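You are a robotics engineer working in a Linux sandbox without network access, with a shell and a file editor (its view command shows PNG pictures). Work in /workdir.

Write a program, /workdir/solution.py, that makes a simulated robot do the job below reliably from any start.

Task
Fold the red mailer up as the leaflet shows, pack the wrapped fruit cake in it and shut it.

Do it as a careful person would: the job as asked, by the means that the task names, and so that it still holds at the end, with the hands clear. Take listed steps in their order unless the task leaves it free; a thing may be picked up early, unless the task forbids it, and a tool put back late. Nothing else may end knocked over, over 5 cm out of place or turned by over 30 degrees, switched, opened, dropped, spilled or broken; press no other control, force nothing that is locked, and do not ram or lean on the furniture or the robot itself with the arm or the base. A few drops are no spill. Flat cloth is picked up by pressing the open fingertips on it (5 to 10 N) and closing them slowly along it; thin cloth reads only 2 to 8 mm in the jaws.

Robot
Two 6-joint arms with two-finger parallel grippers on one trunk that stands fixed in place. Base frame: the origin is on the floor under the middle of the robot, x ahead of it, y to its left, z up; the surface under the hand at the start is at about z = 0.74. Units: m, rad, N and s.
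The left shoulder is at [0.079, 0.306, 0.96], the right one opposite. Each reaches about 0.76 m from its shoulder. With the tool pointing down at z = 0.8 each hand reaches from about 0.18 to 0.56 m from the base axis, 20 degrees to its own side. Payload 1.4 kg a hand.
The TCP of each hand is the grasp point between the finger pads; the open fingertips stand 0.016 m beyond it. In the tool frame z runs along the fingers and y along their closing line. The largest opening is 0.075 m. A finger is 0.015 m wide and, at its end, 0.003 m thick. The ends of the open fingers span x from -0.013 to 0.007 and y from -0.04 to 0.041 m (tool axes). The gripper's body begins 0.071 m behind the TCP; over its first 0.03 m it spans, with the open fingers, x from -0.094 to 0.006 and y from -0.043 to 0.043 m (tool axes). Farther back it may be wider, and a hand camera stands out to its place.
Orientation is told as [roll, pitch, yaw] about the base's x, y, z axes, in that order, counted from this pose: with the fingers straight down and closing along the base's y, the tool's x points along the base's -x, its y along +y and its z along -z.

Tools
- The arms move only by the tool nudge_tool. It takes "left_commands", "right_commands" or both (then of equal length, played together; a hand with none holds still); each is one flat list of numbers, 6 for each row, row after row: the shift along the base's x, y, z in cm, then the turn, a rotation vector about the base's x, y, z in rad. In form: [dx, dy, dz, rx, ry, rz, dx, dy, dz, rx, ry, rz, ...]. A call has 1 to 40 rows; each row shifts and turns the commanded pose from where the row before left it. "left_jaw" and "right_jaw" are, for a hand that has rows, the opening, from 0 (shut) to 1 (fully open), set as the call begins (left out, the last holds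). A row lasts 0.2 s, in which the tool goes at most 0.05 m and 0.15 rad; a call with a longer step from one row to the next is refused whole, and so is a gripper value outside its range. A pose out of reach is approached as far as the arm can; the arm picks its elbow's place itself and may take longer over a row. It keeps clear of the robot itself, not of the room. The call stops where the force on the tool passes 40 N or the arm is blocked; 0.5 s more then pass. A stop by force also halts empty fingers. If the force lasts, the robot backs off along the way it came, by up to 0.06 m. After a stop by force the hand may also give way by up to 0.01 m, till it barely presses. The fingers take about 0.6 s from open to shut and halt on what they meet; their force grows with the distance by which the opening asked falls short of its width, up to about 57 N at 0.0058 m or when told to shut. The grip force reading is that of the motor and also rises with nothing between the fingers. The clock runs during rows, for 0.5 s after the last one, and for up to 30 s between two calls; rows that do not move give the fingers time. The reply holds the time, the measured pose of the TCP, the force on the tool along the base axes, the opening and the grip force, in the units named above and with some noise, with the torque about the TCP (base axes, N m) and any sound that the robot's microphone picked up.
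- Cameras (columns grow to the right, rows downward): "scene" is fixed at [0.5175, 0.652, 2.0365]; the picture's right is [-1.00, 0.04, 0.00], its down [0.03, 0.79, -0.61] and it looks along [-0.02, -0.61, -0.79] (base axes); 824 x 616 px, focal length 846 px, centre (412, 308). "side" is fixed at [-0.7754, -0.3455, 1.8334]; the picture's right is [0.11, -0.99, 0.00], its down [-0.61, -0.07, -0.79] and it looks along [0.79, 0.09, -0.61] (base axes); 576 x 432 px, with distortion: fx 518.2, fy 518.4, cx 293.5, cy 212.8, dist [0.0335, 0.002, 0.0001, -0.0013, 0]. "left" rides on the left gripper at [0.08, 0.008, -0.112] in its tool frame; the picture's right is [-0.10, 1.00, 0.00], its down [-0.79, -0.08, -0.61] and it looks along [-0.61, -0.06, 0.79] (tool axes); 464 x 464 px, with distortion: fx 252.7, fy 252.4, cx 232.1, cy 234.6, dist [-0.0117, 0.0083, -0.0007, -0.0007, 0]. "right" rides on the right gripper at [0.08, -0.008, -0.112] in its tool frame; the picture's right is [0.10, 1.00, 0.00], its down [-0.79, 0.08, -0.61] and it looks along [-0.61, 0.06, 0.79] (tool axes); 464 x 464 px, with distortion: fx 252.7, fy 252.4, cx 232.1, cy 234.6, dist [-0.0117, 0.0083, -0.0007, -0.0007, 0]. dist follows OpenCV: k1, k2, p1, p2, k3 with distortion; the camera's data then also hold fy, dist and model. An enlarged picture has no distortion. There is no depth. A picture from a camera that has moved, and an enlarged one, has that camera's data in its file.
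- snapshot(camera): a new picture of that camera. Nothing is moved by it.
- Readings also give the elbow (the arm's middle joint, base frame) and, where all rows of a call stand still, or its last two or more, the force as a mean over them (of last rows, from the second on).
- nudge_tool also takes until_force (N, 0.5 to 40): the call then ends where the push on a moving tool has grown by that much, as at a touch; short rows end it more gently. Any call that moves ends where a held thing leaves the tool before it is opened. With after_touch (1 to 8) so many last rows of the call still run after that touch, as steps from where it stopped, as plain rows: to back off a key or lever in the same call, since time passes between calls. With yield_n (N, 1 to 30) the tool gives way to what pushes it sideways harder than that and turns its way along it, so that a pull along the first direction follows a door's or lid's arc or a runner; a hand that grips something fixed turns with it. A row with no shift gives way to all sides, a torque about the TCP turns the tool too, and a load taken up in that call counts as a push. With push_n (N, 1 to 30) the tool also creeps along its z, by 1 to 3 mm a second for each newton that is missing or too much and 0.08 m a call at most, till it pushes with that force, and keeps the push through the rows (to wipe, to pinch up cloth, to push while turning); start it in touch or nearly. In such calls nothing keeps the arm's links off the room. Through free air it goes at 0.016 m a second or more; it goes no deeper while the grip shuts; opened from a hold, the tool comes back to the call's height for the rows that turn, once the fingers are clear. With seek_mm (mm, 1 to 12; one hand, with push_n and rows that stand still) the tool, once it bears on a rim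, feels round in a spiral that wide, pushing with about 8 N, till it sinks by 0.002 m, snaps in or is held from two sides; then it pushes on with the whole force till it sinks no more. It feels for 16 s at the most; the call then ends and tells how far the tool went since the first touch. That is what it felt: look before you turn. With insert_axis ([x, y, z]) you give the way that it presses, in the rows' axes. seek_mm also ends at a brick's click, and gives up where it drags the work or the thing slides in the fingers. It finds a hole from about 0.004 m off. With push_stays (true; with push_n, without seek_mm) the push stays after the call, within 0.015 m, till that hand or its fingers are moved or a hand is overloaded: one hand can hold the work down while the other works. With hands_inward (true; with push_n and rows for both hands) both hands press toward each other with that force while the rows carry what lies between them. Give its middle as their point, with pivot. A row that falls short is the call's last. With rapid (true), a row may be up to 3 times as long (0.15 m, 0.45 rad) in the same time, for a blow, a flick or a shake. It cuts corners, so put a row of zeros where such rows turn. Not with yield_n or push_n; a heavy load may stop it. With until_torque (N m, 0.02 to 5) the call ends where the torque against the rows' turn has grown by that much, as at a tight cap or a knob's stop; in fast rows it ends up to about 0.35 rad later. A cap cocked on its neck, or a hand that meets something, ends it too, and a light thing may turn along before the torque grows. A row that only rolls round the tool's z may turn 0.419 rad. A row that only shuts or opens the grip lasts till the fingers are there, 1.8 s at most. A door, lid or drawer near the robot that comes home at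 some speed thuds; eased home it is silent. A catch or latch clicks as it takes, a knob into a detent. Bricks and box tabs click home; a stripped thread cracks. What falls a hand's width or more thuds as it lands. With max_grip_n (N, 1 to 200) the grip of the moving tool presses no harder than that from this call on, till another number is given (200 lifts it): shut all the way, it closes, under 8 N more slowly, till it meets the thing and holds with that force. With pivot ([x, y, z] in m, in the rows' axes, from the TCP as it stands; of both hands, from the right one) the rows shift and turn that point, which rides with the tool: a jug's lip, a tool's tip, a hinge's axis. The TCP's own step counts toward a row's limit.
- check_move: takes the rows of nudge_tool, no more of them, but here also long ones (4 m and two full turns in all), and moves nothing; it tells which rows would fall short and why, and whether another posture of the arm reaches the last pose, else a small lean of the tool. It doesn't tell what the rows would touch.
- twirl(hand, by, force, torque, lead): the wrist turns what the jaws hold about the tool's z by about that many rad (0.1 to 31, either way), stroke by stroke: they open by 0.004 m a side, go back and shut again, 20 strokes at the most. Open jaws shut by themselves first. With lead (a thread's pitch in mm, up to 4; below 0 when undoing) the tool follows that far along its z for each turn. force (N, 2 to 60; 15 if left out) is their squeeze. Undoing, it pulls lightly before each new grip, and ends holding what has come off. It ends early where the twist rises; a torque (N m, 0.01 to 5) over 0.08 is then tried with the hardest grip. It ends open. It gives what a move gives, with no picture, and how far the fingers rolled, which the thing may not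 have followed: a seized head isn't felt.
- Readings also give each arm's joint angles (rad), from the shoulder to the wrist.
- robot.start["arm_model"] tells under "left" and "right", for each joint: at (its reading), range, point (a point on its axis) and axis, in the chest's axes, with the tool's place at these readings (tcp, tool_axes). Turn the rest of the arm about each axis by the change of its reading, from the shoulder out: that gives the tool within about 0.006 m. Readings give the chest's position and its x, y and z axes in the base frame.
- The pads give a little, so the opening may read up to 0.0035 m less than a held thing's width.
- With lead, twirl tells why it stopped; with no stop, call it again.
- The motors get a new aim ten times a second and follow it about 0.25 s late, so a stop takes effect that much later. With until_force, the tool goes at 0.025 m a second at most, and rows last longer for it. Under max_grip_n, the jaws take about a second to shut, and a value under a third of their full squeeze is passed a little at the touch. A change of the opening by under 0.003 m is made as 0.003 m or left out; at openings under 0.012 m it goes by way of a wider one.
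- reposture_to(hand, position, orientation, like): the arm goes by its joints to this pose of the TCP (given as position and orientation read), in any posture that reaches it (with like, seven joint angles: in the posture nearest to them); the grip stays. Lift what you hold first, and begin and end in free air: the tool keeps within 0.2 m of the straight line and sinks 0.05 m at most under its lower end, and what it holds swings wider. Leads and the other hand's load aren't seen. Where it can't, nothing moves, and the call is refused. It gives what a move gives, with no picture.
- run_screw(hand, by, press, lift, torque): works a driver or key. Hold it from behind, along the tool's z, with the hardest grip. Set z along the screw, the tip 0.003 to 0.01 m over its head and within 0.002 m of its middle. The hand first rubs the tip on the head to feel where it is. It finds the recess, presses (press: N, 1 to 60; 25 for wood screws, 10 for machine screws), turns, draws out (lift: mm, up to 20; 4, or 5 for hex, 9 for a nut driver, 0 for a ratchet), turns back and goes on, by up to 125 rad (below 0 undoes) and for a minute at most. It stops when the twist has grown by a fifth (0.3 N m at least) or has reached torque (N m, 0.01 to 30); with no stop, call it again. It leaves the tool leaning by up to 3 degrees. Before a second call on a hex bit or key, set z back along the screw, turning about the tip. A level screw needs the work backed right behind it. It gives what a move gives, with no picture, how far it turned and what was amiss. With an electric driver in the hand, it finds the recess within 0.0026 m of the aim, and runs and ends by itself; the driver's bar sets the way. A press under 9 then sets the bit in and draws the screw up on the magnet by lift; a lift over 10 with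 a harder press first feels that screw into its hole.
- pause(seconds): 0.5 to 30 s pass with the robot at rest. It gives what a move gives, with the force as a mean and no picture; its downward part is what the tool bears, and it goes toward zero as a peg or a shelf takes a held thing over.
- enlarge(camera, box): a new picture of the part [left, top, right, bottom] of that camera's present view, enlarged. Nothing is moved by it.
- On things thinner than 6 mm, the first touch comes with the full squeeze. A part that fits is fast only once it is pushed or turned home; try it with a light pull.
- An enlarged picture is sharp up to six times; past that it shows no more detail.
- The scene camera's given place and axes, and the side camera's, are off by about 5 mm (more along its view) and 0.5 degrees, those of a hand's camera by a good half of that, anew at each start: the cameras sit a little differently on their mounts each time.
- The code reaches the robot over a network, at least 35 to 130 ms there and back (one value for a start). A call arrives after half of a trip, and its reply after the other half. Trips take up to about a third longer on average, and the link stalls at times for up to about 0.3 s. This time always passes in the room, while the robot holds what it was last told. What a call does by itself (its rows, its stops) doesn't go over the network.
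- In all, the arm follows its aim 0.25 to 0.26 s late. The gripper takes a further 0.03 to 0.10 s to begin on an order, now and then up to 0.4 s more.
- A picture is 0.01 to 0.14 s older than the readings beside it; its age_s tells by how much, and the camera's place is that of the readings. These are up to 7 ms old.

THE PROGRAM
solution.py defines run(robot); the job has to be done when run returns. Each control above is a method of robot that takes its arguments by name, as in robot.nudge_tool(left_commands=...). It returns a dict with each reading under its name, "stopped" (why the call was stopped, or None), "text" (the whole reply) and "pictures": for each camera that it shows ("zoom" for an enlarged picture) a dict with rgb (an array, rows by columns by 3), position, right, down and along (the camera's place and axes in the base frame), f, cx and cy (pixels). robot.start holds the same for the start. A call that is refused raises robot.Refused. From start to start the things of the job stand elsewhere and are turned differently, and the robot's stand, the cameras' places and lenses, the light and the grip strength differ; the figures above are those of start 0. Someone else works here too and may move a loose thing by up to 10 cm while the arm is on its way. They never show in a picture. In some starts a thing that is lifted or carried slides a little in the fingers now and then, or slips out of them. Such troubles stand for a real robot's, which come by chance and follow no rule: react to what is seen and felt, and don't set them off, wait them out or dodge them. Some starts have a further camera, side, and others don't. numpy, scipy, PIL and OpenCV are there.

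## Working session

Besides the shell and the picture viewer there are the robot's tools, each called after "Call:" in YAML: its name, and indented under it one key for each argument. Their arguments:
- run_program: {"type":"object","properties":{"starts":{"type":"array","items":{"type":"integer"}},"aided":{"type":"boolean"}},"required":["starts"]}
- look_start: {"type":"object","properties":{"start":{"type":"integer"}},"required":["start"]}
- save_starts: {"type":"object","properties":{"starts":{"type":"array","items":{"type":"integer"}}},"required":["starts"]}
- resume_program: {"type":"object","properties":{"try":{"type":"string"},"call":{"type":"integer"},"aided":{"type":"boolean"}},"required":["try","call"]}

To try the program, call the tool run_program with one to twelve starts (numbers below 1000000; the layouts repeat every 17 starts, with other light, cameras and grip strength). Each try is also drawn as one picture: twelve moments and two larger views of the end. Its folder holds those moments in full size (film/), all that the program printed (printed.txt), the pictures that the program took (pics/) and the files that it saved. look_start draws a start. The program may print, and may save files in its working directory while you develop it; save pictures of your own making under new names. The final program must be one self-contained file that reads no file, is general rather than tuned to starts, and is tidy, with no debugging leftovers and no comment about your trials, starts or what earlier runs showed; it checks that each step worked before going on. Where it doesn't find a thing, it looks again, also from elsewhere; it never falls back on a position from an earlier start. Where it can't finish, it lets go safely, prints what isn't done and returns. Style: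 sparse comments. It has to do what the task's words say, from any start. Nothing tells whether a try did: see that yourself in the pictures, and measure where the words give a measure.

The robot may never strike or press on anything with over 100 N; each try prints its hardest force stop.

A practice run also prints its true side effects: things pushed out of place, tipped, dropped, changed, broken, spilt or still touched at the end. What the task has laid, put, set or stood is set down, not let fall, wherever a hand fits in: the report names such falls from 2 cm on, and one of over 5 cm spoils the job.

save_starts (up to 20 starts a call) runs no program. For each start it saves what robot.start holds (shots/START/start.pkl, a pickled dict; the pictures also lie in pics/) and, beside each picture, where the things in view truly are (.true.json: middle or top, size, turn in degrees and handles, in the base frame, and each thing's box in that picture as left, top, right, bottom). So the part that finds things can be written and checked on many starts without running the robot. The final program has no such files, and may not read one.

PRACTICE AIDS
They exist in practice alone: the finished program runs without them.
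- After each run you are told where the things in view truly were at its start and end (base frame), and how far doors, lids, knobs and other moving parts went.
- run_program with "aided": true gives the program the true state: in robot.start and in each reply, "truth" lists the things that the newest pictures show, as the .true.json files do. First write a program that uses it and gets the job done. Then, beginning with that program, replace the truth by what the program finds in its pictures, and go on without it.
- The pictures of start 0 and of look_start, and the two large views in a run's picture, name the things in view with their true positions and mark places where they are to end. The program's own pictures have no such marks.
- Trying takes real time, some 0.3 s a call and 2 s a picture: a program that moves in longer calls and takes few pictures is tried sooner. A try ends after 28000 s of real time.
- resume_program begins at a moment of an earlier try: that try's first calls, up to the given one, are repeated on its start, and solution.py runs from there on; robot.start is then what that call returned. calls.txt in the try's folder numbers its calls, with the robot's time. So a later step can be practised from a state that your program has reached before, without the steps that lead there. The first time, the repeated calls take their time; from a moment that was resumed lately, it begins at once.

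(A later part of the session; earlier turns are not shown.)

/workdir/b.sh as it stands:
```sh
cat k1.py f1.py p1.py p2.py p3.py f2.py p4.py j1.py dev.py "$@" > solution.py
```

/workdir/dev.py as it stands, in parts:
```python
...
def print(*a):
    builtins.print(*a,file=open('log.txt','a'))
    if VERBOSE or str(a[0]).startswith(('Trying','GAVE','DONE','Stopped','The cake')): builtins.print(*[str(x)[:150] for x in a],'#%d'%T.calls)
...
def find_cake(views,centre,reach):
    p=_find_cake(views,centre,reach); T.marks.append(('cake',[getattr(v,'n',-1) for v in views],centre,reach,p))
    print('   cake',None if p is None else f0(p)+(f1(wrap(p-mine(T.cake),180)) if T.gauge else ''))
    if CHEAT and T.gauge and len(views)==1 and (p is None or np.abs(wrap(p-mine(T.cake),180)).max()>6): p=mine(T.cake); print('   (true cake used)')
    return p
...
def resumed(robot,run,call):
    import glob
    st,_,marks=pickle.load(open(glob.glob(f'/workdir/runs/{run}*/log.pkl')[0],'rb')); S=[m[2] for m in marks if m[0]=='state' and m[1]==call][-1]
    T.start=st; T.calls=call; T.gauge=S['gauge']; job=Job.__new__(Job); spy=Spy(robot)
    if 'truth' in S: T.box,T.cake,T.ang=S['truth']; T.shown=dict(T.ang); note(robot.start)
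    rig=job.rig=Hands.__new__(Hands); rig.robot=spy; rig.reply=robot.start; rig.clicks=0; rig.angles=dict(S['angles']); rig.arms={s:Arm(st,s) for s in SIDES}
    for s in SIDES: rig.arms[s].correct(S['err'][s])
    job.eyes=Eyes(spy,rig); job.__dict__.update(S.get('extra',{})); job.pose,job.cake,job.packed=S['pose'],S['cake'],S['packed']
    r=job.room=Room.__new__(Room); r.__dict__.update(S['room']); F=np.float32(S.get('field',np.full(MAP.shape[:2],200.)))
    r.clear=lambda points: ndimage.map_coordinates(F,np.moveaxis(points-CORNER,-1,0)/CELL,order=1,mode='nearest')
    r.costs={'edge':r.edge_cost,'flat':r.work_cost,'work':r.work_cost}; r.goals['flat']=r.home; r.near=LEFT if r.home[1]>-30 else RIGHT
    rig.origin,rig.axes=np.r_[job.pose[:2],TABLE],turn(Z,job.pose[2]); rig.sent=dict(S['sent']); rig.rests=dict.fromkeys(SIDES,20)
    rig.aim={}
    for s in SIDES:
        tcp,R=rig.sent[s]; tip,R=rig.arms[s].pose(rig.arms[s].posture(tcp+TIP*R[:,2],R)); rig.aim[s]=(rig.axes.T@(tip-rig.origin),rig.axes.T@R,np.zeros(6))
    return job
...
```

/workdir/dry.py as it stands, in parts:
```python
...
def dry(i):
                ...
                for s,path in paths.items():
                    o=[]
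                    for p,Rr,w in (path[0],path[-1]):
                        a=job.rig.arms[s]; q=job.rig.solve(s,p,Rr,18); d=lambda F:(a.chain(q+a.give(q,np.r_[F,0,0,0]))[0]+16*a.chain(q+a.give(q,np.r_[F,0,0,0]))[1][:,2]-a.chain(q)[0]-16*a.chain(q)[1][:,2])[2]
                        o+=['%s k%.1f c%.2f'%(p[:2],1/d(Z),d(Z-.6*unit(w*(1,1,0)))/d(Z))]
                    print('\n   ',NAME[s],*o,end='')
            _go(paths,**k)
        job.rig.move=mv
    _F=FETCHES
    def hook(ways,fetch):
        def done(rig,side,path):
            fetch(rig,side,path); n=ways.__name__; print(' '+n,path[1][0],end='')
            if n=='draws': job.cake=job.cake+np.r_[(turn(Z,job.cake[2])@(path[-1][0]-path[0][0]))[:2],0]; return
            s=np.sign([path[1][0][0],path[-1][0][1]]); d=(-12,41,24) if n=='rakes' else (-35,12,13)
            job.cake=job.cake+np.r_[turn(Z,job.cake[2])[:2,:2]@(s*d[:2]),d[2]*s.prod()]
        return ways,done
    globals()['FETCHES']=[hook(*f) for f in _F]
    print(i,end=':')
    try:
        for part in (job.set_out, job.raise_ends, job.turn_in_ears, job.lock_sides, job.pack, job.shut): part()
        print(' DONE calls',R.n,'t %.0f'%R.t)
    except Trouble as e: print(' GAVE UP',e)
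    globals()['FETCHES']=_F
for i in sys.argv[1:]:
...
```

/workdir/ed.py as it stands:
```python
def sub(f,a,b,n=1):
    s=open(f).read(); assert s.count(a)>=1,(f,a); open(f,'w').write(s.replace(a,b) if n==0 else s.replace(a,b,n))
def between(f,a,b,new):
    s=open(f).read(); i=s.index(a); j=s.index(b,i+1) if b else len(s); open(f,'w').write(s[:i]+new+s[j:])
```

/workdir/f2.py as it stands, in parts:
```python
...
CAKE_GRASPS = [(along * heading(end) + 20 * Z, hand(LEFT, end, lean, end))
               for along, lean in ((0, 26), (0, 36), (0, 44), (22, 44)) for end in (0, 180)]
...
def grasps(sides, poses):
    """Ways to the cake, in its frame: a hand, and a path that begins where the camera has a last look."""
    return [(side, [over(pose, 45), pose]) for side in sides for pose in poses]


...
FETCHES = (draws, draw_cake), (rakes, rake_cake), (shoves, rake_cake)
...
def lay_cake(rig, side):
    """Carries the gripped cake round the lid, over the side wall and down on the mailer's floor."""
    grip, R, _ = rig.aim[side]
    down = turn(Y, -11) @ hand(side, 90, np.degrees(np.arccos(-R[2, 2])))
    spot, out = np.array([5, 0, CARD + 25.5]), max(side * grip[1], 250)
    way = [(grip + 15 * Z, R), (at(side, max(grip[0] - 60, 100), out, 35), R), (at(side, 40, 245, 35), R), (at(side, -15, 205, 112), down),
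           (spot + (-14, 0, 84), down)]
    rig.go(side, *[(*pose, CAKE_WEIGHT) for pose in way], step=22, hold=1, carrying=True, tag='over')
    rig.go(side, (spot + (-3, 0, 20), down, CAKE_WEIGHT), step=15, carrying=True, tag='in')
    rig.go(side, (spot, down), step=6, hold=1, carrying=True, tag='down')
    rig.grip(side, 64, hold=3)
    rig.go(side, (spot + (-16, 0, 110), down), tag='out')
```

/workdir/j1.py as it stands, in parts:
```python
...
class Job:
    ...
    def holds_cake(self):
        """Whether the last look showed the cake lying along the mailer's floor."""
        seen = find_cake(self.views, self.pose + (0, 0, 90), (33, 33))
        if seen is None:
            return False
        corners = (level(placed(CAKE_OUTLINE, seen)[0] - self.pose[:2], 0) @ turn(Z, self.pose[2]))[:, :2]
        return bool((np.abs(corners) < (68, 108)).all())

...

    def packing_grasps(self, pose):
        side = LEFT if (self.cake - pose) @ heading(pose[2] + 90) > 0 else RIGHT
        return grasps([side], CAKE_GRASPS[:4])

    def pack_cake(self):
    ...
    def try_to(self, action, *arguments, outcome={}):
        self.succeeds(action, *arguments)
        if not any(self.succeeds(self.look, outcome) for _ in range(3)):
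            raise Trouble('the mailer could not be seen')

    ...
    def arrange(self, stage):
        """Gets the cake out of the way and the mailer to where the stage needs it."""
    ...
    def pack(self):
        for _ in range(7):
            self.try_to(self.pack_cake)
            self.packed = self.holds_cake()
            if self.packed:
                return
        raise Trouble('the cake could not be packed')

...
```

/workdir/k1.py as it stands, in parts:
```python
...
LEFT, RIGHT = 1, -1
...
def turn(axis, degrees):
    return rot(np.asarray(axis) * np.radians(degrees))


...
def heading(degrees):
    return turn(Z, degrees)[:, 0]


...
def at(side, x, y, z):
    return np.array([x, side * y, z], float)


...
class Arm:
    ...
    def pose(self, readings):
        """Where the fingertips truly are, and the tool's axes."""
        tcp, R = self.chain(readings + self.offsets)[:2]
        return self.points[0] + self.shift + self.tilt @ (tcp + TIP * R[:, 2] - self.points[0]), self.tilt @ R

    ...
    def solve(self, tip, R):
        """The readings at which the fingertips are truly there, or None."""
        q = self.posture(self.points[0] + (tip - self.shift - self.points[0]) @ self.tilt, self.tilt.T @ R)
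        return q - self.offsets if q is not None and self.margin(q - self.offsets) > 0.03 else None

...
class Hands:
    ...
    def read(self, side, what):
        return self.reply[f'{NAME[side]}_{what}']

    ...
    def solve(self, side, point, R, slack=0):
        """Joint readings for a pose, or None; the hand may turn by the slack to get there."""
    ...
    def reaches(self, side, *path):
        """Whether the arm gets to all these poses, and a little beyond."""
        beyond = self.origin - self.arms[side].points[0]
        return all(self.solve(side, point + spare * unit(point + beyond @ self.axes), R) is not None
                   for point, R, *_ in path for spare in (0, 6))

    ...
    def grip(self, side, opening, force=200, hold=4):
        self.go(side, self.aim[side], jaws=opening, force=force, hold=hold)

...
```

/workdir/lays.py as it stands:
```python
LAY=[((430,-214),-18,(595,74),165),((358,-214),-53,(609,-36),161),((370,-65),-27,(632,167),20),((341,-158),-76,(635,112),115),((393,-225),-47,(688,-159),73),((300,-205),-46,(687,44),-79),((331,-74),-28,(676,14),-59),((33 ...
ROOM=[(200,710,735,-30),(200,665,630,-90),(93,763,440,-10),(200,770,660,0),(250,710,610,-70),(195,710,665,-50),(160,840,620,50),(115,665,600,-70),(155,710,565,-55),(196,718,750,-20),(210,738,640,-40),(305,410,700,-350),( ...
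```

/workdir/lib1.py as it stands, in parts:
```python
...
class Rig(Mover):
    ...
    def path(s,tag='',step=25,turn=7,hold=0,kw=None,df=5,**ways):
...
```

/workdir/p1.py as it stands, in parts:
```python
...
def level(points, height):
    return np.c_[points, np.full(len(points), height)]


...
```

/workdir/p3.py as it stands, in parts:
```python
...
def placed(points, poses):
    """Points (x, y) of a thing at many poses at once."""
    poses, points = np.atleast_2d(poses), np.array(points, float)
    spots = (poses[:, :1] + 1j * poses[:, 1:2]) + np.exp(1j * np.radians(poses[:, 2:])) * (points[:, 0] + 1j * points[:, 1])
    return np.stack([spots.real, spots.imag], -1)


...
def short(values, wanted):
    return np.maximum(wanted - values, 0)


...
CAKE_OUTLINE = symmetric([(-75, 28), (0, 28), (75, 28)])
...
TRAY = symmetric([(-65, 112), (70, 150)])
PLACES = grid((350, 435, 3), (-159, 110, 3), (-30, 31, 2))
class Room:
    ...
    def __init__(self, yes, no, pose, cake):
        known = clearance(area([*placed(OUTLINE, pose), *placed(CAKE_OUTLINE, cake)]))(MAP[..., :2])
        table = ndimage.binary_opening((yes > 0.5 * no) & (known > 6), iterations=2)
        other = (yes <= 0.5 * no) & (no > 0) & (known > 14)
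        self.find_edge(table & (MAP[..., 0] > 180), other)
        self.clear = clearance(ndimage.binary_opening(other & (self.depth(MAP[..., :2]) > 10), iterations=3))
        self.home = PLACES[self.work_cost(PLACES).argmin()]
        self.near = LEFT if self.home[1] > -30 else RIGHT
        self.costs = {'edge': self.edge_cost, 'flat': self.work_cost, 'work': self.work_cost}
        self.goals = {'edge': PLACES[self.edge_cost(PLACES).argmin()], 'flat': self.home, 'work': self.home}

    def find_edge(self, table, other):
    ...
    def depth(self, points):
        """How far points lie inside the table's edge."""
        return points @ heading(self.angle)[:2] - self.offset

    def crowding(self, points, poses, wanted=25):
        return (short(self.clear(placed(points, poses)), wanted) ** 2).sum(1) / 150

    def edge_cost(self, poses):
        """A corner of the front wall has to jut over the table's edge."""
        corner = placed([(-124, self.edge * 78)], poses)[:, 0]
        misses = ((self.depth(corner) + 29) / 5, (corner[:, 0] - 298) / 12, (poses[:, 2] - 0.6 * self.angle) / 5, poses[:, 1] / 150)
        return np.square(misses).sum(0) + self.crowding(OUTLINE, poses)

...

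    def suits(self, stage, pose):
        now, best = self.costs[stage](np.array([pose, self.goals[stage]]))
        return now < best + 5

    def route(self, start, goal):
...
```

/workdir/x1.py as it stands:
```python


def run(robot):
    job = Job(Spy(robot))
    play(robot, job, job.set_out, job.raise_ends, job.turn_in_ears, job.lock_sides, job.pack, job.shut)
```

```bash
cd /workdir && python3 - <<'E'
from ed import *
sub('p3.py',"""        self.costs = {'edge': self.edge_cost, 'flat': self.work_cost, 'work': self.work_cost}
        self.goals = {'edge': PLACES[self.edge_cost(PLACES).argmin()], 'flat': self.home, 'work': self.home}
""","""        self.costs = {'edge': self.edge_cost, 'flat': self.work_cost, 'work': self.work_cost, 'pack': self.pack_cost}
        self.goals = {stage: PLACES[cost(PLACES).argmin()] for stage, cost in self.costs.items()}
""")
sub('p3.py',"""    def suits(self, stage, pose):
        now, best = self.costs[stage](np.array([pose, self.goals[stage]]))
        return now < best + 5
""","""    def pack_cost(self, poses):
        \"\"\"The cake's way round the lid has to stay over the table, since it may slip.\"\"\"
        points = [(x, self.edge * y) for x, y in ((40, 245), (-15, 205), (-61, 108), (-61, -108))]
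        misses = np.c_[(poses - self.home) / (20, 20, 10), short(self.depth(placed(points, poses)), (45, 45, 0, 0)) / 5]
        return np.square(misses).sum(1) + self.crowding(points + TRAY, poses, 70)

    def suits(self, stage, pose):
        goal = self.goals[stage]
        now, best = self.costs[stage](np.array([pose, goal]))
        return now < best + 5 or stage != 'edge' and (np.abs(pose - goal) < (12, 12, 3)).all()
""")
sub('j1.py',"""        seen = find_cake(self.views, self.pose + (0, 0, 90), (33, 33))
        if seen is None:
            return False
        corners = (level(placed(CAKE_OUTLINE, seen)[0] - self.pose[:2], 0) @ turn(Z, self.pose[2]))[:, :2]
""","""        seen = find_cake(self.views, self.pose + (0, 0, 90), (33, 33))
        self.cake = self.cake if seen is None else seen
        corners = (level(placed(CAKE_OUTLINE, self.cake)[0] - self.pose[:2], 0) @ turn(Z, self.pose[2]))[:, :2]
""")
sub('j1.py',"""    def packing_grasps(self, pose):
        side = LEFT if (self.cake - pose) @ heading(pose[2] + 90) > 0 else RIGHT
        return grasps([side], CAKE_GRASPS[:4])
""","""    def packer(self, pose):
        return LEFT if (self.cake - pose) @ heading(pose[2] + 90) > 0 else RIGHT

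    def packing_grasps(self, pose):
        return grasps([self.packer(pose)], CAKE_GRASPS[:4])
""")
sub('j1.py',"""        for _ in range(7):
            self.try_to(self.pack_cake)
""","""        for _ in range(7):
            if self.packer(self.pose) == self.room.edge:
                self.arrange('pack')
            self.try_to(self.pack_cake)
""")
s=open('dry.py').read()
s=s.replace("    _F=FETCHES\n","""    _F=FETCHES; _lay=lay_cake
    def lay(rig,side):
        g=rig.go
        def go(side,*path,**k):
            if k.get('tag')=='over': print(' LAY',side,'depth',np.array([room.depth((rig.origin+rig.axes@p[0])[:2]) for p in path]),end='')
            if not rig.reaches(side,*[p for p in path if p[1] is not None]): print(' SLACK',k.get('tag'),end='')
            g(side,*path,**k)
        rig.go=go; _lay(rig,side); del rig.go
    globals()['lay_cake']=lay
""").replace("globals()['FETCHES']=_F","globals()['FETCHES']=_F; globals()['lay_cake']=_lay")
open('dry.py','w').write(s)
E
sed -i "s/r.costs={'edge':r.edge_cost,'flat':r.work_cost,'work':r.work_cost}; r.goals\['flat'\]=r.home;/r.costs={'edge':r.edge_cost,'flat':r.work_cost,'work':r.work_cost,'pack':r.pack_cost}; r.goals['flat']=r.home; r.goals['pack']=PLACES[r.pack_cost(PLACES).argmin()];/" dev.py
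(python3 dry.py 0 1 2 3 4 5 6 7 8  > d1.txt 2>&1 &) ; python3 dry.py 9 10 11 12 13 14 15 16  > d2.txt 2>&1; sleep 12; cat d1.txt d2.txt | sed -E 's/^([0-9]+:).*(box [^b]*box [^b]*LAY)/\1 \2/' | cut -c1-250
```

```text
0: box [395. -54.   0.] box [413. -72. -20.] LAY 1 depth [170. 118.  77.  44. 136.] cake [656. 134. 164.] box [395. -54.   0.] DONE calls 447 t 1036
1: box [395. -54.   0.] box [413. -72. -20.] LAY 1 depth [170. 118.  77.  44. 136.] cake [656. 134. 164.] box [395. -54.   0.] DONE calls 447 t 1037
2: box [395.  54.   2.] box [410.  42. -12.] LAY 1 depth [182. 131.  69.  45. 161.] cake [656. 270.  -3.] box [395.  54.   2.] DONE calls 447 t 1036
3: box [395. -54.   0.] box [413. -72. -20.] LAY 1 depth [170. 118.  77.  44. 136.] cake [656. 134. 164.] box [395. -54.   0.] DONE calls 447 t 1036
4: box [ 416. -102.    0.] box [ 434. -123.  -20.] LAY 1 depth [102.  78.  77.  44. 136.] cake [680. 182. -11.] box [ 416. -102.    0.] DONE calls 479 t 1104
5: box [395. -48.   0.] box [410. -66. -20.] LAY 1 depth [170. 116.  76.  43. 135.] cake [656. 142. -15.] box [395. -48.   0.] DONE calls 463 t 1067
6: box [395.   0.   0.] box [410. -18. -20.] LAY 1 depth [165. 113.  76.  43. 135.] cake [656. 198. -10.] box [395.   0.   0.] DONE calls 466 t 1066
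7: box [392. -24.   0.] box [398. -33.  -4.] LAY 1 depth [232. 165.  60.  45. 184.] cake [656. 166. 167.] DONE calls 448 t 1040
8: box [392.   0.   0.] box [410. -18. -18.] LAY 1 depth [170. 117.  73.  43. 141.] cake [656. 198. -10.] box [392.   0.   0.] DONE calls 463 t 1065
9: box [395. -51.   0.] box [413. -69. -20.] LAY 1 depth [133.  93.  78.  45. 137.] cake [664. 198. -10.] box [395. -51.   0.] DONE calls 447 t 1036
10: box [398. -66.   0.] box [416. -84. -20.] LAY 1 depth [164. 110.  76.  43. 135.] cake [666. 137.   6.] box [398. -66.   0.] DONE calls 431 t 1002
11: cake [656. 198. 170.] box [404.   0.   0.] LAY 1 depth [350. 290. 138.  83.  89.] cake [656. 198. 170.] DONE calls 402 t 954
12: box [404.  72.  -2.] box [419.  54. -22.] LAY 1 depth [165. 115.  79.  44. 130.] SLACK over cake [672. 270.  -3.] box [404.  72.  -2.] DONE calls 481 t 1099
13: box [392.  18.   0.] box [398.  12.  -6.] LAY 1 depth [184. 138.  61.  44. 177.] cake [664. 278.  -2.] DONE calls 432 t 1011
14: box [425.  66.  -6.] cake [680. 174. -11.] box [434.  51. -26.] LAY 1 depth [213. 146.  84.  45. 117.] SLACK over cake [680. 174. -11.] box [425.  66.  -6.] DONE calls 482 t 1103
15: box [392.  33.   0.] box [401.  21.  -8.] LAY 1 depth [201. 153.  65.  45. 173.] cake [664. 254. 176.] box [392.  33.   0.] DONE calls 447 t 1036
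16: box [392.   0.   0.] box [398.  -6.  -6.] LAY 1 depth [224. 165.  63.  45. 179.] cake [656. 198. -10.] DONE calls 432 t 1011
```

```bash
cd /workdir && python3 - <<'E'
s=open('dry.py').read()
s=s.replace("print(' SLACK',k.get('tag'),end='')","print(' SLACK',k.get('tag'),[int(rig.reaches(side,p)) for p in path],np.degrees(np.arccos(-path[0][1][2,2])).round(),[np.degrees(rig.solve(side,*p[:2],18)) for p in path[-2:]],end='')")
open('dry.py','w').write(s)
E
python3 dry.py 12 14 | sed -E 's/^([0-9]+:).*(LAY)/\1 \2/'
```

```text
12: LAY 1 depth [165. 115.  79.  44. 130.] SLACK over [1, 1, 1, 0, 1] 36.0 [array([  -4.,   36.,   85.,   62.,   53., -115.]), array([ 25.,  26., 102.,  39.,  55., -86.])] cake [672. 270.  -3.] box [404.  72.  -2.] DONE calls 481 t 1099
14: LAY 1 depth [213. 146.  84.  45. 117.] SLACK over [1, 1, 1, 0, 1] 36.0 [array([  -3.,   43.,   73.,   68.,   53., -116.]), array([ 24.,  31.,  94.,  45.,  54., -92.])] cake [680. 174. -11.] box [425.  66.  -6.] DONE calls 482 t 1103
```

```bash
cd /workdir && python3 - <<'E'
from ed import *
sub('f2.py',"""    way = [(grip + 15 * Z, R), (at(side, max(grip[0] - 60, 100), out, 35), R), (at(side, 40, 245, 35), R), (at(side, -15, 205, 112), down),
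           (spot + (-14, 0, 84), down)]
""","""    way = [(grip + 15 * Z, R), (at(side, max(grip[0] - 60, 100), out, 35), R), (at(side, 40, 245, 35), R),
           (at(side, -15, 205, 112), turn(Z, side * 12) @ down), (spot + (-14, 0, 84), down)]
""")
E
python3 dry.py 12 14 | sed -E 's/^([0-9]+:).*(LAY)/\1 \2/'; for s in 56 57 59 82 72; do grep -c "^> slide" runs/089_start$s/log.txt; grep "^> pack_cake" runs/089_start$s/log.txt; done; sh b.sh x1.py
```

```text
12: LAY 1 depth [165. 115.  79.  44. 130.] cake [672. 270.  -3.] box [404.  72.  -2.] DONE calls 481 t 1098
14: LAY 1 depth [213. 146.  84.  45. 117.] cake [680. 174. -11.] box [425.  66.  -6.] DONE calls 482 t 1102
2
> pack_cake #480 t880
2
> pack_cake #466 t854
3
> pack_cake #490 t893
2
> pack_cake #440 t822
3
> pack_cake #517 t965
```

Call:
run_program:
  starts: [80,99,34,43,53,58]
  aided: true

```text
start 80: the program ran to its end; ended at 1240 s after 672 calls; force stops 0; side effects: none; picture: runs/090_start80/film.png
truly, at the start (base frame, m): red mailer middle [0.383, 0.039, 0.741], turned -141.0 degrees; wrapped fruit cake middle [0.694, 0.007, 0.759], turned -96.0 degrees; red mailer inside top [0.386, 0.036, 0.743], turned -141.0 degrees; red mailer front wall middle [0.325, 0.112, 0.741], turned to 0.0 degrees (shut 90.0, open 0.0); red mailer left front ear middle [0.429, 0.194, 0.741], turned to -0.0 degrees (shut 90.0, open 0.0); red mailer left outer wall middle [0.493, 0.127, 0.741], turned to 0.0 degrees (shut 90.0, open 0.0); red mailer left wall top middle [0.52, 0.148, 0.741], turned to 0.0 degrees (shut 90.0, open 0.0); red mailer right wall top middle [0.247, -0.07, 0.741], turned to 0.0 degrees (shut 90.0, open 0.0); red mailer right inner wall middle [0.22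, -0.091, 0.741], turned to 0.0 degrees (shut 90.0, open 0.0); red mailer right outer wall middle [0.274, -0.048, 0.741], turned to 0.0 degrees (shut 90.0, open 0.0); red mailer left inner wall middle [0.547, 0.17, 0.741], turned to 0.0 degrees (shut 90.0, open 0.0); red mailer right front ear middle [0.223, 0.028, 0.741], turned to -0.0 degrees (shut 90.0, open 0.0); red mailer right back ear middle [0.337, -0.115, 0.741], turned to 0.0 degrees (shut 90.0, open 0.0); red mailer back wall middle [0.441, -0.034, 0.741], turned to -0.0 degrees (shut 90.0, open 0.0); red mailer left back ear middle [0.544, 0.05, 0.741], turned to 0.0 degrees (shut 90.0, open 0.0); red mailer right lid wing middle [0.405, -0.181, 0.741], turned to 0.0 degrees (shut 90.0, open 0.0)
truly, at the end (base frame, m): red mailer middle [0.441, 0.045, 0.741], turned -83.0 degrees; red mailer inside top [0.445, 0.046, 0.743], turned -83.0 degrees; red mailer right wall top middle [0.453, -0.059, 0.804], turned to 93.2 degrees (shut 90.0, open 0.0); red mailer left wall top middle [0.429, 0.15, 0.805], turned to 87.8 degrees (shut 90.0, open 0.0); red mailer right lid wing middle [0.453, -0.051, 0.779], turned to 89.8 degrees (shut 90.0, open 0.0); red mailer right outer wall middle [0.454, -0.063, 0.773], turned to 89.6 degrees (shut 90.0, open 0.0); red mailer left outer wall middle [0.429, 0.153, 0.773], turned to 89.6 degrees (shut 90.0, open 0.0); red mailer left lid wing middle [0.431, 0.142, 0.779], turned to 89.1 degrees (shut 90.0, open 0.0); red mailer left inner wall middle [0.43, 0.146, 0.774], turned to 91.5 degrees (shut 90.0, open 0.0); red mailer right inner wall middle [0.453, -0.056, 0.773], turned to 86.1 degrees (shut 90.0, open 0.0); red mailer right back ear middle [0.487, -0.055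, 0.771], turned to 89.6 degrees (shut 90.0, open 0.0); red mailer left back ear middle [0.463, 0.153, 0.771], turned to 89.6 degrees (shut 90.0, open 0.0); red mailer left front ear middle [0.395, 0.146, 0.772], turned to 89.5 degrees (shut 90.0, open 0.0); red mailer lid middle [0.442, 0.045, 0.802], turned to 91.3 degrees (shut 90.0, open 0.0); red mailer back wall middle [0.502, 0.052, 0.773], turned to 90.9 degrees (shut 90.0, open 0.0); red mailer front wall middle [0.38, 0.038, 0.773], turned to 89.5 degrees (shut 90.0, open 0.0)
truly, parts that move: red mailer front wall turns from 90 (shut) to 0 (open) degrees: 0 at the start, 0 to 140.7 on the way, 89.5 at the end; red mailer left front ear turns from 90 (shut) to 0 (open) degrees: -0 at the start, -12.2 to 150.3 on the way, 89.5 at the end; red mailer left outer wall turns from 90 (shut) to 0 (open) degrees: 0 at the start, -0.1 to 90.4 on the way, 89.6 at the end; red mailer left wall top turns from 90 (shut) to 0 (open) degrees: 0 at the start, -0.3 to 99 on the way, 87.8 at the end; red mailer right wall top turns from 90 (shut) to 0 (open) degrees: 0 at the start, -0.6 to 98.8 on the way, 93.2 at the end; red mailer right inner wall turns from 90 (shut) to 0 (open) degrees: 0 at the start, 0 to 106.8 on the way, 86.1 at the end; red mailer right outer wall turns from 90 (shut) to 0 (open) degrees: 0 at the start, -0.2 to 90.4 on the way, 89.6 at the end; red mailer left inner wall turns from 90 (shut) to 0 (open) degrees: 0 at the start, 0 to 109.7 on the way, 91.5 at the end
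DONE #672

start 99: the program ran to its end; ended at 1654 s after 899 calls; force stops 0; side effects: none; picture: runs/090_start99/film.png
truly, at the start (base frame, m): red mailer middle [0.388, -0.013, 0.741], turned -112.0 degrees; wrapped fruit cake middle [0.745, 0.204, 0.759], turned -23.0 degrees; red mailer inside top [0.391, -0.015, 0.743], turned -112.0 degrees; red mailer right front ear middle [0.253, -0.101, 0.741], turned to -0.0 degrees (shut 90.0, open 0.0); red mailer right outer wall middle [0.334, -0.143, 0.741], turned to 0.0 degrees (shut 90.0, open 0.0); red mailer left front ear middle [0.353, 0.144, 0.741], turned to -0.0 degrees (shut 90.0, open 0.0); red mailer right wall top middle [0.321, -0.175, 0.741], turned to 0.0 degrees (shut 90.0, open 0.0); red mailer front wall middle [0.302, 0.022, 0.741], turned to 0.0 degrees (shut 90.0, open 0.0); red mailer right inner wall middle [0.308, -0.207, 0.741], turned to 0.0 degrees (shut 90.0, open 0.0); red mailer right back ear middle [0.422, -0.17, 0.741], turned to 0.0 degrees (shut 90.0, open 0.0); red mailer left outer wall middle [0.441, 0.116, 0.741], turned to 0.0 degrees (shut 90.0, open 0.0); red mailer left wall top middle [0.454, 0.149, 0.741], turned to 0.0 degrees (shut 90.0, open 0.0); red mailer left inner wall middle [0.467, 0.18, 0.741], turned to 0.0 degrees (shut 90.0, open 0.0); red mailer back wall middle [0.474, -0.048, 0.741], turned to -0.0 degrees (shut 90.0, open 0.0); red mailer right lid wing middle [0.513, -0.195, 0.741], turned to 0.0 degrees (shut 90.0, open 0.0); red mailer left back ear middle [0.523, 0.075, 0.741], turned to 0.0 degrees (shut 90.0, open 0.0)
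truly, at the end (base frame, m): red mailer middle [0.462, 0.066, 0.741], turned -85.0 degrees; wrapped fruit cake middle [0.478, 0.069, 0.762], turned -83.0 degrees; red mailer inside top [0.466, 0.066, 0.743], turned -85.0 degrees; red mailer left lid wing middle [0.493, 0.169, 0.866], turned to 82.5 degrees (shut 90.0, open 0.0); red mailer right lid wing middle [0.511, -0.032, 0.866], turned to 80.3 degrees (shut 90.0, open 0.0); red mailer tuck flap middle [0.504, 0.069, 0.942], turned to 51.5 degrees (shut 90.0, open 0.0); red mailer left wall top middle [0.453, 0.17, 0.805], turned to 86.6 degrees (shut 90.0, open 0.0); red mailer right wall top middle [0.471, -0.039, 0.804], turned to 91.0 degrees (shut 90.0, open 0.0); red mailer left outer wall middle [0.452, 0.174, 0.773], turned to 89.6 degrees (shut 90.0, open 0.0); red mailer right outer wall middle [0.471, -0.043, 0.773], turned to 89.6 degrees (shut 90.0, open 0.0); red mailer lid middle [0.525, 0.071, 0.864], turned to 0.1 degrees (shut 90.0, open 0.0); red mailer left inner wall middle [0.453, 0.167, 0.774], turned to 92.7 degrees (shut 90.0, open 0.0); red mailer left back ear middle [0.487, 0.173, 0.772], turned to 89.5 degrees (shut 90.0, open 0.0); red mailer right inner wall middle [0.471, -0.035, 0.773], turned to 88.4 degrees (shut 90.0, open 0.0); red mailer right back ear middle [0.505, -0.036, 0.772], turned to 89.5 degrees (shut 90.0, open 0.0); red mailer left front ear middle [0.419, 0.167, 0.771], turned to 89.5 degrees (shut 90.0, open 0.0)
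truly, parts that move: red mailer right front ear turns from 90 (shut) to 0 (open) degrees: -0 at the start, -4.6 to 153.1 on the way, 89.5 at the end; red mailer right outer wall turns from 90 (shut) to 0 (open) degrees: 0 at the start, -0.3 to 90.4 on the way, 89.6 at the end; red mailer left front ear turns from 90 (shut) to 0 (open) degrees: -0 at the start, -4.6 to 149 on the way, 89.5 at the end; red mailer right wall top turns from 90 (shut) to 0 (open) degrees: 0 at the start, -0.6 to 99.1 on the way, 91 at the end; red mailer front wall turns from 90 (shut) to 0 (open) degrees: 0 at the start, 0 to 136.9 on the way, 90.5 at the end; red mailer right inner wall turns from 90 (shut) to 0 (open) degrees: 0 at the start, 0 to 102.6 on the way, 88.4 at the end; red mailer right back ear turns from 90 (shut) to 0 (open) degrees: 0 at the start, -29.4 to 156.9 on the way, 89.5 at the end; red mailer left outer wall turns from 90 (shut) to 0 (open) degrees: 0 at the start, -0.1 to 90.4 on the way, 89.6 at the end
Trying again: an arm fell short of its aim #469
GAVE UP a lid wing would not stay folded #899

start 34: the program ran to its end; ended at 1256 s after 657 calls; force stops 0; side effects: none; picture: runs/090_start34/film.png
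truly, at the start (base frame, m): red mailer middle [0.43, -0.214, 0.741], turned -108.0 degrees; wrapped fruit cake middle [0.595, 0.074, 0.759], turned 165.0 degrees; red mailer inside top [0.434, -0.215, 0.743], turned -108.0 degrees; red mailer front wall middle [0.342, -0.185, 0.741], turned to 0.0 degrees (shut 90.0, open 0.0); red mailer right front ear middle [0.302, -0.311, 0.741], turned to -0.0 degrees (shut 90.0, open 0.0); red mailer right outer wall middle [0.387, -0.347, 0.741], turned to 0.0 degrees (shut 90.0, open 0.0); red mailer right wall top middle [0.376, -0.38, 0.741], turned to 0.0 degrees (shut 90.0, open 0.0); red mailer left front ear middle [0.384, -0.06, 0.741], turned to -0.0 degrees (shut 90.0, open 0.0); red mailer right inner wall middle [0.365, -0.413, 0.741], turned to 0.0 degrees (shut 90.0, open 0.0); red mailer back wall middle [0.519, -0.243, 0.741], turned to -0.0 degrees (shut 90.0, open 0.0); red mailer right back ear middle [0.476, -0.368, 0.741], turned to 0.0 degrees (shut 90.0, open 0.0); red mailer left outer wall middle [0.474, -0.081, 0.741], turned to 0.0 degrees (shut 90.0, open 0.0); red mailer left wall top middle [0.485, -0.048, 0.741], turned to 0.0 degrees (shut 90.0, open 0.0); red mailer left back ear middle [0.559, -0.117, 0.741], turned to 0.0 degrees (shut 90.0, open 0.0); red mailer left inner wall middle [0.495, -0.015, 0.741], turned to 0.0 degrees (shut 90.0, open 0.0); red mailer lid middle [0.606, -0.271, 0.741], turned to -0.0 degrees (shut 90.0, open 0.0)
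truly, at the end (base frame, m): red mailer middle [0.398, -0.063, 0.741], turned -91.0 degrees; wrapped fruit cake middle [0.403, -0.062, 0.762], turned 89.0 degrees; red mailer inside top [0.402, -0.063, 0.743], turned -91.0 degrees; red mailer left wall top middle [0.4, 0.042, 0.804], turned to 93.0 degrees (shut 90.0, open 0.0); red mailer right wall top middle [0.396, -0.168, 0.804], turned to 92.4 degrees (shut 90.0, open 0.0); red mailer left outer wall middle [0.4, 0.046, 0.773], turned to 89.6 degrees (shut 90.0, open 0.0); red mailer left lid wing middle [0.401, 0.034, 0.779], turned to 90.7 degrees (shut 90.0, open 0.0); red mailer right outer wall middle [0.396, -0.171, 0.773], turned to 89.6 degrees (shut 90.0, open 0.0); red mailer right lid wing middle [0.397, -0.159, 0.779], turned to 91.7 degrees (shut 90.0, open 0.0); red mailer left back ear middle [0.434, 0.042, 0.771], turned to 89.6 degrees (shut 90.0, open 0.0); red mailer left inner wall middle [0.4, 0.039, 0.773], turned to 86.4 degrees (shut 90.0, open 0.0); red mailer right back ear middle [0.429, -0.169, 0.771], turned to 89.6 degrees (shut 90.0, open 0.0); red mailer right inner wall middle [0.396, -0.164, 0.773], turned to 86.9 degrees (shut 90.0, open 0.0); red mailer left front ear middle [0.366, 0.043, 0.772], turned to 89.5 degrees (shut 90.0, open 0.0); red mailer right front ear middle [0.362, -0.167, 0.772], turned to 89.5 degrees (shut 90.0, open 0.0); red mailer lid middle [0.399, -0.063, 0.802], turned to 91.2 degrees (shut 90.0, open 0.0)
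truly, parts that move: red mailer front wall turns from 90 (shut) to 0 (open) degrees: 0 at the start, 0 to 143.2 on the way, 89.6 at the end; red mailer right front ear turns from 90 (shut) to 0 (open) degrees: -0 at the start, -19 to 158.4 on the way, 89.5 at the end; red mailer right outer wall turns from 90 (shut) to 0 (open) degrees: 0 at the start, -0.2 to 90.4 on the way, 89.6 at the end; red mailer right wall top turns from 90 (shut) to 0 (open) degrees: 0 at the start, -0.5 to 99.2 on the way, 92.4 at the end; red mailer left front ear turns from 90 (shut) to 0 (open) degrees: -0 at the start, -19 to 152.9 on the way, 89.5 at the end; red mailer right inner wall turns from 90 (shut) to 0 (open) degrees: 0 at the start, -0.5 to 109.7 on the way, 86.9 at the end; red mailer back wall turns from 90 (shut) to 0 (open) degrees: -0 at the start, -0 to 148.7 on the way, 90.9 at the end; red mailer right back ear turns from 90 (shut) to 0 (open) degrees: 0 at the start, -30.4 to 152.1 on the way, 89.6 at the end
DONE #657

start 43: the program ran to its end; ended at 1310 s after 666 calls; force stops 0; side effects: none; picture: runs/090_start43/film.png
truly, at the start (base frame, m): red mailer middle [0.348, -0.25, 0.741], turned -104.0 degrees; wrapped fruit cake middle [0.607, 0.118, 0.759], turned -55.0 degrees; red mailer inside top [0.352, -0.251, 0.743], turned -104.0 degrees; red mailer front wall middle [0.258, -0.228, 0.741], turned to 0.0 degrees (shut 90.0, open 0.0); red mailer right front ear middle [0.228, -0.357, 0.741], turned to -0.0 degrees (shut 90.0, open 0.0); red mailer right outer wall middle [0.315, -0.386, 0.741], turned to 0.0 degrees (shut 90.0, open 0.0); red mailer right wall top middle [0.307, -0.42, 0.741], turned to 0.0 degrees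 (shut 90.0, open 0.0); red mailer back wall middle [0.439, -0.272, 0.741], turned to -0.0 degrees (shut 90.0, open 0.0); red mailer right inner wall middle [0.299, -0.453, 0.741], turned to 0.0 degrees (shut 90.0, open 0.0); red mailer right back ear middle [0.406, -0.4, 0.741], turned to 0.0 degrees (shut 90.0, open 0.0); red mailer left front ear middle [0.29, -0.1, 0.741], turned to -0.0 degrees (shut 90.0, open 0.0); red mailer left outer wall middle [0.381, -0.114, 0.741], turned to 0.0 degrees (shut 90.0, open 0.0); red mailer left wall top middle [0.389, -0.08, 0.741], turned to 0.0 degrees (shut 90.0, open 0.0); red mailer left back ear middle [0.468, -0.143, 0.741], turned to 0.0 degrees (shut 90.0, open 0.0); red mailer lid middle [0.528, -0.293, 0.741], turned to -0.0 degrees (shut 90.0, open 0.0); red mailer right lid wing middle [0.5, -0.41, 0.741], turned to 0.0 degrees (shut 90.0, open 0.0)
truly, at the end (base frame, m): red mailer middle [0.412, -0.058, 0.741], turned -91.0 degrees; wrapped fruit cake middle [0.417, -0.054, 0.762], turned -90.0 degrees; red mailer inside top [0.416, -0.058, 0.743], turned -91.0 degrees; red mailer right wall top middle [0.41, -0.163, 0.804], turned to 92.3 degrees (shut 90.0, open 0.0); red mailer left wall top middle [0.414, 0.047, 0.804], turned to 92.3 degrees (shut 90.0, open 0.0); red mailer right outer wall middle [0.41, -0.167, 0.773], turned to 89.6 degrees (shut 90.0, open 0.0); red mailer right lid wing middle [0.411, -0.154, 0.779], turned to 91.5 degrees (shut 90.0, open 0.0); red mailer right back ear middle [0.444, -0.164, 0.771], turned to 89.6 degrees (shut 90.0, open 0.0); red mailer right inner wall middle [0.41, -0.159, 0.773], turned to 87.1 degrees (shut 90.0, open 0.0); red mailer left outer wall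 middle [0.414, 0.05, 0.773], turned to 89.6 degrees (shut 90.0, open 0.0); red mailer left lid wing middle [0.415, 0.039, 0.779], turned to 89.0 degrees (shut 90.0, open 0.0); red mailer left back ear middle [0.448, 0.046, 0.771], turned to 89.6 degrees (shut 90.0, open 0.0); red mailer left inner wall middle [0.414, 0.043, 0.773], turned to 87.1 degrees (shut 90.0, open 0.0); red mailer right front ear middle [0.376, -0.162, 0.772], turned to 89.5 degrees (shut 90.0, open 0.0); red mailer left front ear middle [0.38, 0.048, 0.772], turned to 89.5 degrees (shut 90.0, open 0.0); red mailer lid middle [0.413, -0.058, 0.802], turned to 91.3 degrees (shut 90.0, open 0.0)
truly, parts that move: red mailer front wall turns from 90 (shut) to 0 (open) degrees: 0 at the start, 0 to 141.3 on the way, 89.5 at the end; red mailer right front ear turns from 90 (shut) to 0 (open) degrees: -0 at the start, -13.4 to 156.8 on the way, 89.5 at the end; red mailer right outer wall turns from 90 (shut) to 0 (open) degrees: 0 at the start, -0.2 to 90.4 on the way, 89.6 at the end; red mailer right wall top turns from 90 (shut) to 0 (open) degrees: 0 at the start, -0.6 to 99 on the way, 92.3 at the end; red mailer back wall turns from 90 (shut) to 0 (open) degrees: -0 at the start, -0.1 to 148.3 on the way, 90.9 at the end; red mailer right inner wall turns from 90 (shut) to 0 (open) degrees: 0 at the start, -0.4 to 110 on the way, 87.1 at the end; red mailer right back ear turns from 90 (shut) to 0 (open) degrees: 0 at the start, -28.7 to 154.3 on the way, 89.6 at the end; red mailer left front ear turns from 90 (shut) to 0 (open) degrees: -0 at the start, -13.4 to 153.1 on the way, 89.5 at the end
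DONE #666

start 53: the program ran to its end; ended at 1252 s after 659 calls; force stops 0; side effects: none; picture: runs/090_start53/film.png
truly, at the start (base frame, m): red mailer middle [0.37, -0.065, 0.741], turned -117.0 degrees; wrapped fruit cake middle [0.632, 0.167, 0.759], turned 20.0 degrees; red mailer inside top [0.374, -0.066, 0.743], turned -117.0 degrees; red mailer right outer wall middle [0.306, -0.189, 0.741], turned to 0.0 degrees (shut 90.0, open 0.0); red mailer right back ear middle [0.391, -0.224, 0.741], turned to 0.0 degrees (shut 90.0, open 0.0); red mailer right wall top middle [0.29, -0.22, 0.741], turned to 0.0 degrees (shut 90.0, open 0.0); red mailer right inner wall middle [0.275, -0.251, 0.741], turned to 0.0 degrees (shut 90.0, open 0.0); red mailer right front ear middle [0.228, -0.14, 0.741], turned to -0.0 degrees (shut 90.0, open 0.0); red mailer back wall middle [0.453, -0.107, 0.741], turned to -0.0 degrees (shut 90.0, open 0.0); red mailer right lid wing middle [0.48, -0.257, 0.741], turned to 0.0 degrees (shut 90.0, open 0.0); red mailer front wall middle [0.288, -0.022, 0.741], turned to 0.0 degrees (shut 90.0, open 0.0); red mailer lid middle [0.534, -0.149, 0.741], turned to -0.0 degrees (shut 90.0, open 0.0); red mailer left back ear middle [0.513, 0.011, 0.741], turned to 0.0 degrees (shut 90.0, open 0.0); red mailer tuck flap middle [0.612, -0.189, 0.741], turned to -0.0 degrees (shut 90.0, open 0.0); red mailer left outer wall middle [0.435, 0.06, 0.741], turned to 0.0 degrees (shut 90.0, open 0.0); red mailer left lid wing middle [0.59, -0.043, 0.741], turned to 0.0 degrees (shut 90.0, open 0.0)
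truly, at the end (base frame, m): red mailer middle [0.409, 0.052, 0.741], turned -90.0 degrees; wrapped fruit cake middle [0.406, 0.057, 0.762], turned -90.0 degrees; red mailer inside top [0.413, 0.052, 0.743], turned -90.0 degrees; red mailer right wall top middle [0.409, -0.053, 0.804], turned to 93.5 degrees (shut 90.0, open 0.0); red mailer left wall top middle [0.409, 0.157, 0.805], turned to 88.7 degrees (shut 90.0, open 0.0); red mailer right lid wing middle [0.41, -0.045, 0.78], turned to 91.4 degrees (shut 90.0, open 0.0); red mailer right outer wall middle [0.409, -0.057, 0.773], turned to 89.6 degrees (shut 90.0, open 0.0); red mailer left lid wing middle [0.409, 0.149, 0.78], turned to 89.0 degrees (shut 90.0, open 0.0); red mailer left outer wall middle [0.409, 0.16, 0.773], turned to 89.6 degrees (shut 90.0, open 0.0); red mailer right back ear middle [0.443, -0.053, 0.771], turned to 89.6 degrees (shut 90.0, open 0.0); red mailer right inner wall middle [0.409, -0.05, 0.773], turned to 85.9 degrees (shut 90.0, open 0.0); red mailer left inner wall middle [0.409, 0.153, 0.774], turned to 90.7 degrees (shut 90.0, open 0.0); red mailer left back ear middle [0.443, 0.157, 0.771], turned to 89.6 degrees (shut 90.0, open 0.0); red mailer left front ear middle [0.375, 0.157, 0.772], turned to 89.5 degrees (shut 90.0, open 0.0); red mailer lid middle [0.41, 0.052, 0.803], turned to 90.4 degrees (shut 90.0, open 0.0); red mailer back wall middle [0.47, 0.052, 0.773], turned to 91.0 degrees (shut 90.0, open 0.0)
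truly, parts that move: red mailer right outer wall turns from 90 (shut) to 0 (open) degrees: 0 at the start, -0.3 to 90.4 on the way, 89.6 at the end; red mailer right back ear turns from 90 (shut) to 0 (open) degrees: 0 at the start, -35.2 to 149.7 on the way, 89.6 at the end; red mailer right wall top turns from 90 (shut) to 0 (open) degrees: 0 at the start, -0.5 to 99.4 on the way, 93.5 at the end; red mailer right inner wall turns from 90 (shut) to 0 (open) degrees: 0 at the start, 0 to 110.4 on the way, 85.9 at the end; red mailer right front ear turns from 90 (shut) to 0 (open) degrees: -0 at the start, -8.1 to 157.7 on the way, 89.7 at the end; red mailer back wall turns from 90 (shut) to 0 (open) degrees: -0 at the start, -0 to 149.8 on the way, 91 at the end; red mailer right lid wing turns from 90 (shut) to 0 (open) degrees: 0 at the start, 0 to 154.2 on the way, 91.4 at the end; red mailer front wall turns from 90 (shut) to 0 (open) degrees: 0 at the start, 0 to 138.7 on the way, 89.3 at the end
DONE #659

start 58: the program ran to its end; ended at 1321 s after 720 calls; force stops 0; side effects: none; picture: runs/090_start58/film.png
truly, at the start (base frame, m): red mailer middle [0.331, -0.106, 0.741], turned -167.0 degrees; wrapped fruit cake middle [0.541, 0.062, 0.759], turned 173.0 degrees; red mailer inside top [0.332, -0.109, 0.743], turned -167.0 degrees; red mailer back wall middle [0.352, -0.196, 0.741], turned to -0.0 degrees (shut 90.0, open 0.0); red mailer lid middle [0.372, -0.285, 0.741], turned to -0.0 degrees (shut 90.0, open 0.0); red mailer right back ear middle [0.222, -0.224, 0.741], turned to 0.0 degrees (shut 90.0, open 0.0); red mailer right lid wing middle [0.255, -0.313, 0.741], turned to 0.0 degrees (shut 90.0, open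 0.0); red mailer right outer wall middle [0.194, -0.137, 0.741], turned to 0.0 degrees (shut 90.0, open 0.0); red mailer tuck flap middle [0.392, -0.371, 0.741], turned to -0.0 degrees (shut 90.0, open 0.0); red mailer left lid wing middle [0.49, -0.259, 0.741], turned to 0.0 degrees (shut 90.0, open 0.0); red mailer left back ear middle [0.48, -0.165, 0.741], turned to 0.0 degrees (shut 90.0, open 0.0); red mailer right wall top middle [0.16, -0.145, 0.741], turned to 0.0 degrees (shut 90.0, open 0.0); red mailer right inner wall middle [0.127, -0.152, 0.741], turned to 0.0 degrees (shut 90.0, open 0.0); red mailer front wall middle [0.31, -0.015, 0.741], turned to 0.0 degrees (shut 90.0, open 0.0); red mailer left outer wall middle [0.467, -0.074, 0.741], turned to 0.0 degrees (shut 90.0, open 0.0); red mailer right front ear middle [0.181, -0.046, 0.741], turned to -0.0 degrees (shut 90.0, open 0.0)
truly, at the end (base frame, m): red mailer middle [0.4, -0.04, 0.741], turned -88.0 degrees; wrapped fruit cake middle [0.651, -0.119, 0.759], turned -162.0 degrees; red mailer inside top [0.404, -0.04, 0.743], turned -88.0 degrees; red mailer left lid wing middle [0.487, 0.083, 0.862], turned to -0.3 degrees (shut 90.0, open 0.0); red mailer right lid wing middle [0.493, -0.158, 0.862], turned to 0.3 degrees (shut 90.0, open 0.0); red mailer tuck flap middle [0.509, -0.037, 0.947], turned to 1.4 degrees (shut 90.0, open 0.0); red mailer right inner wall middle [0.406, -0.235, 0.794], turned to 0.3 degrees (shut 90.0, open 0.0); red mailer left inner wall middle [0.395, 0.119, 0.794], turned to 61.0 degrees (shut 90.0, open 0.0); red mailer right wall top middle [0.405, -0.206, 0.776], turned to -0.1 degrees (shut 90.0, open 0.0); red mailer lid middle [0.49, -0.038, 0.861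], turned to 0.8 degrees (shut 90.0, open 0.0); red mailer left back ear middle [0.439, 0.068, 0.777], turned to 84.9 degrees (shut 90.0, open 0.0); red mailer right back ear middle [0.445, -0.143, 0.777], turned to 91.2 degrees (shut 90.0, open 0.0); red mailer left wall top middle [0.395, 0.13, 0.763], turned to 36.3 degrees (shut 90.0, open 0.0); red mailer right front ear middle [0.361, -0.145, 0.777], turned to 92.6 degrees (shut 90.0, open 0.0); red mailer left front ear middle [0.355, 0.064, 0.777], turned to 88.3 degrees (shut 90.0, open 0.0); red mailer right outer wall middle [0.404, -0.176, 0.758], turned to 31.2 degrees (shut 90.0, open 0.0)
truly, parts that move: red mailer back wall turns from 90 (shut) to 0 (open) degrees: -0 at the start, -0.3 to 140.8 on the way, 76.3 at the end; red mailer lid turns from 90 (shut) to 0 (open) degrees: -0 at the start, -0 to 7.5 on the way, 0.8 at the end; red mailer right back ear turns from 90 (shut) to 0 (open) degrees: 0 at the start, -10.1 to 155.1 on the way, 91.2 at the end; red mailer right lid wing turns from 90 (shut) to 0 (open) degrees: 0 at the start, 0 to 0.3 on the way, 0.3 at the end; red mailer right outer wall turns from 90 (shut) to 0 (open) degrees: 0 at the start, -0.1 to 64.3 on the way, 31.2 at the end; red mailer tuck flap turns from 90 (shut) to 0 (open) degrees: -0 at the start, -0 to 2.9 on the way, 1.4 at the end; red mailer left lid wing turns from 90 (shut) to 0 (open) degrees: 0 at the start, -0.4 to 1.3 on the way, -0.3 at the end; red mailer left back ear turns from 90 (shut) to 0 (open) degrees: 0 at the start, -10.1 to 145 on the way, 84.9 at the end
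Trying again: a finger slid off the card #532
Trying again: a finger slid off the card #594
Trying again: a finger slid off the card #702
GAVE UP a side wall would not stay folded #720
```

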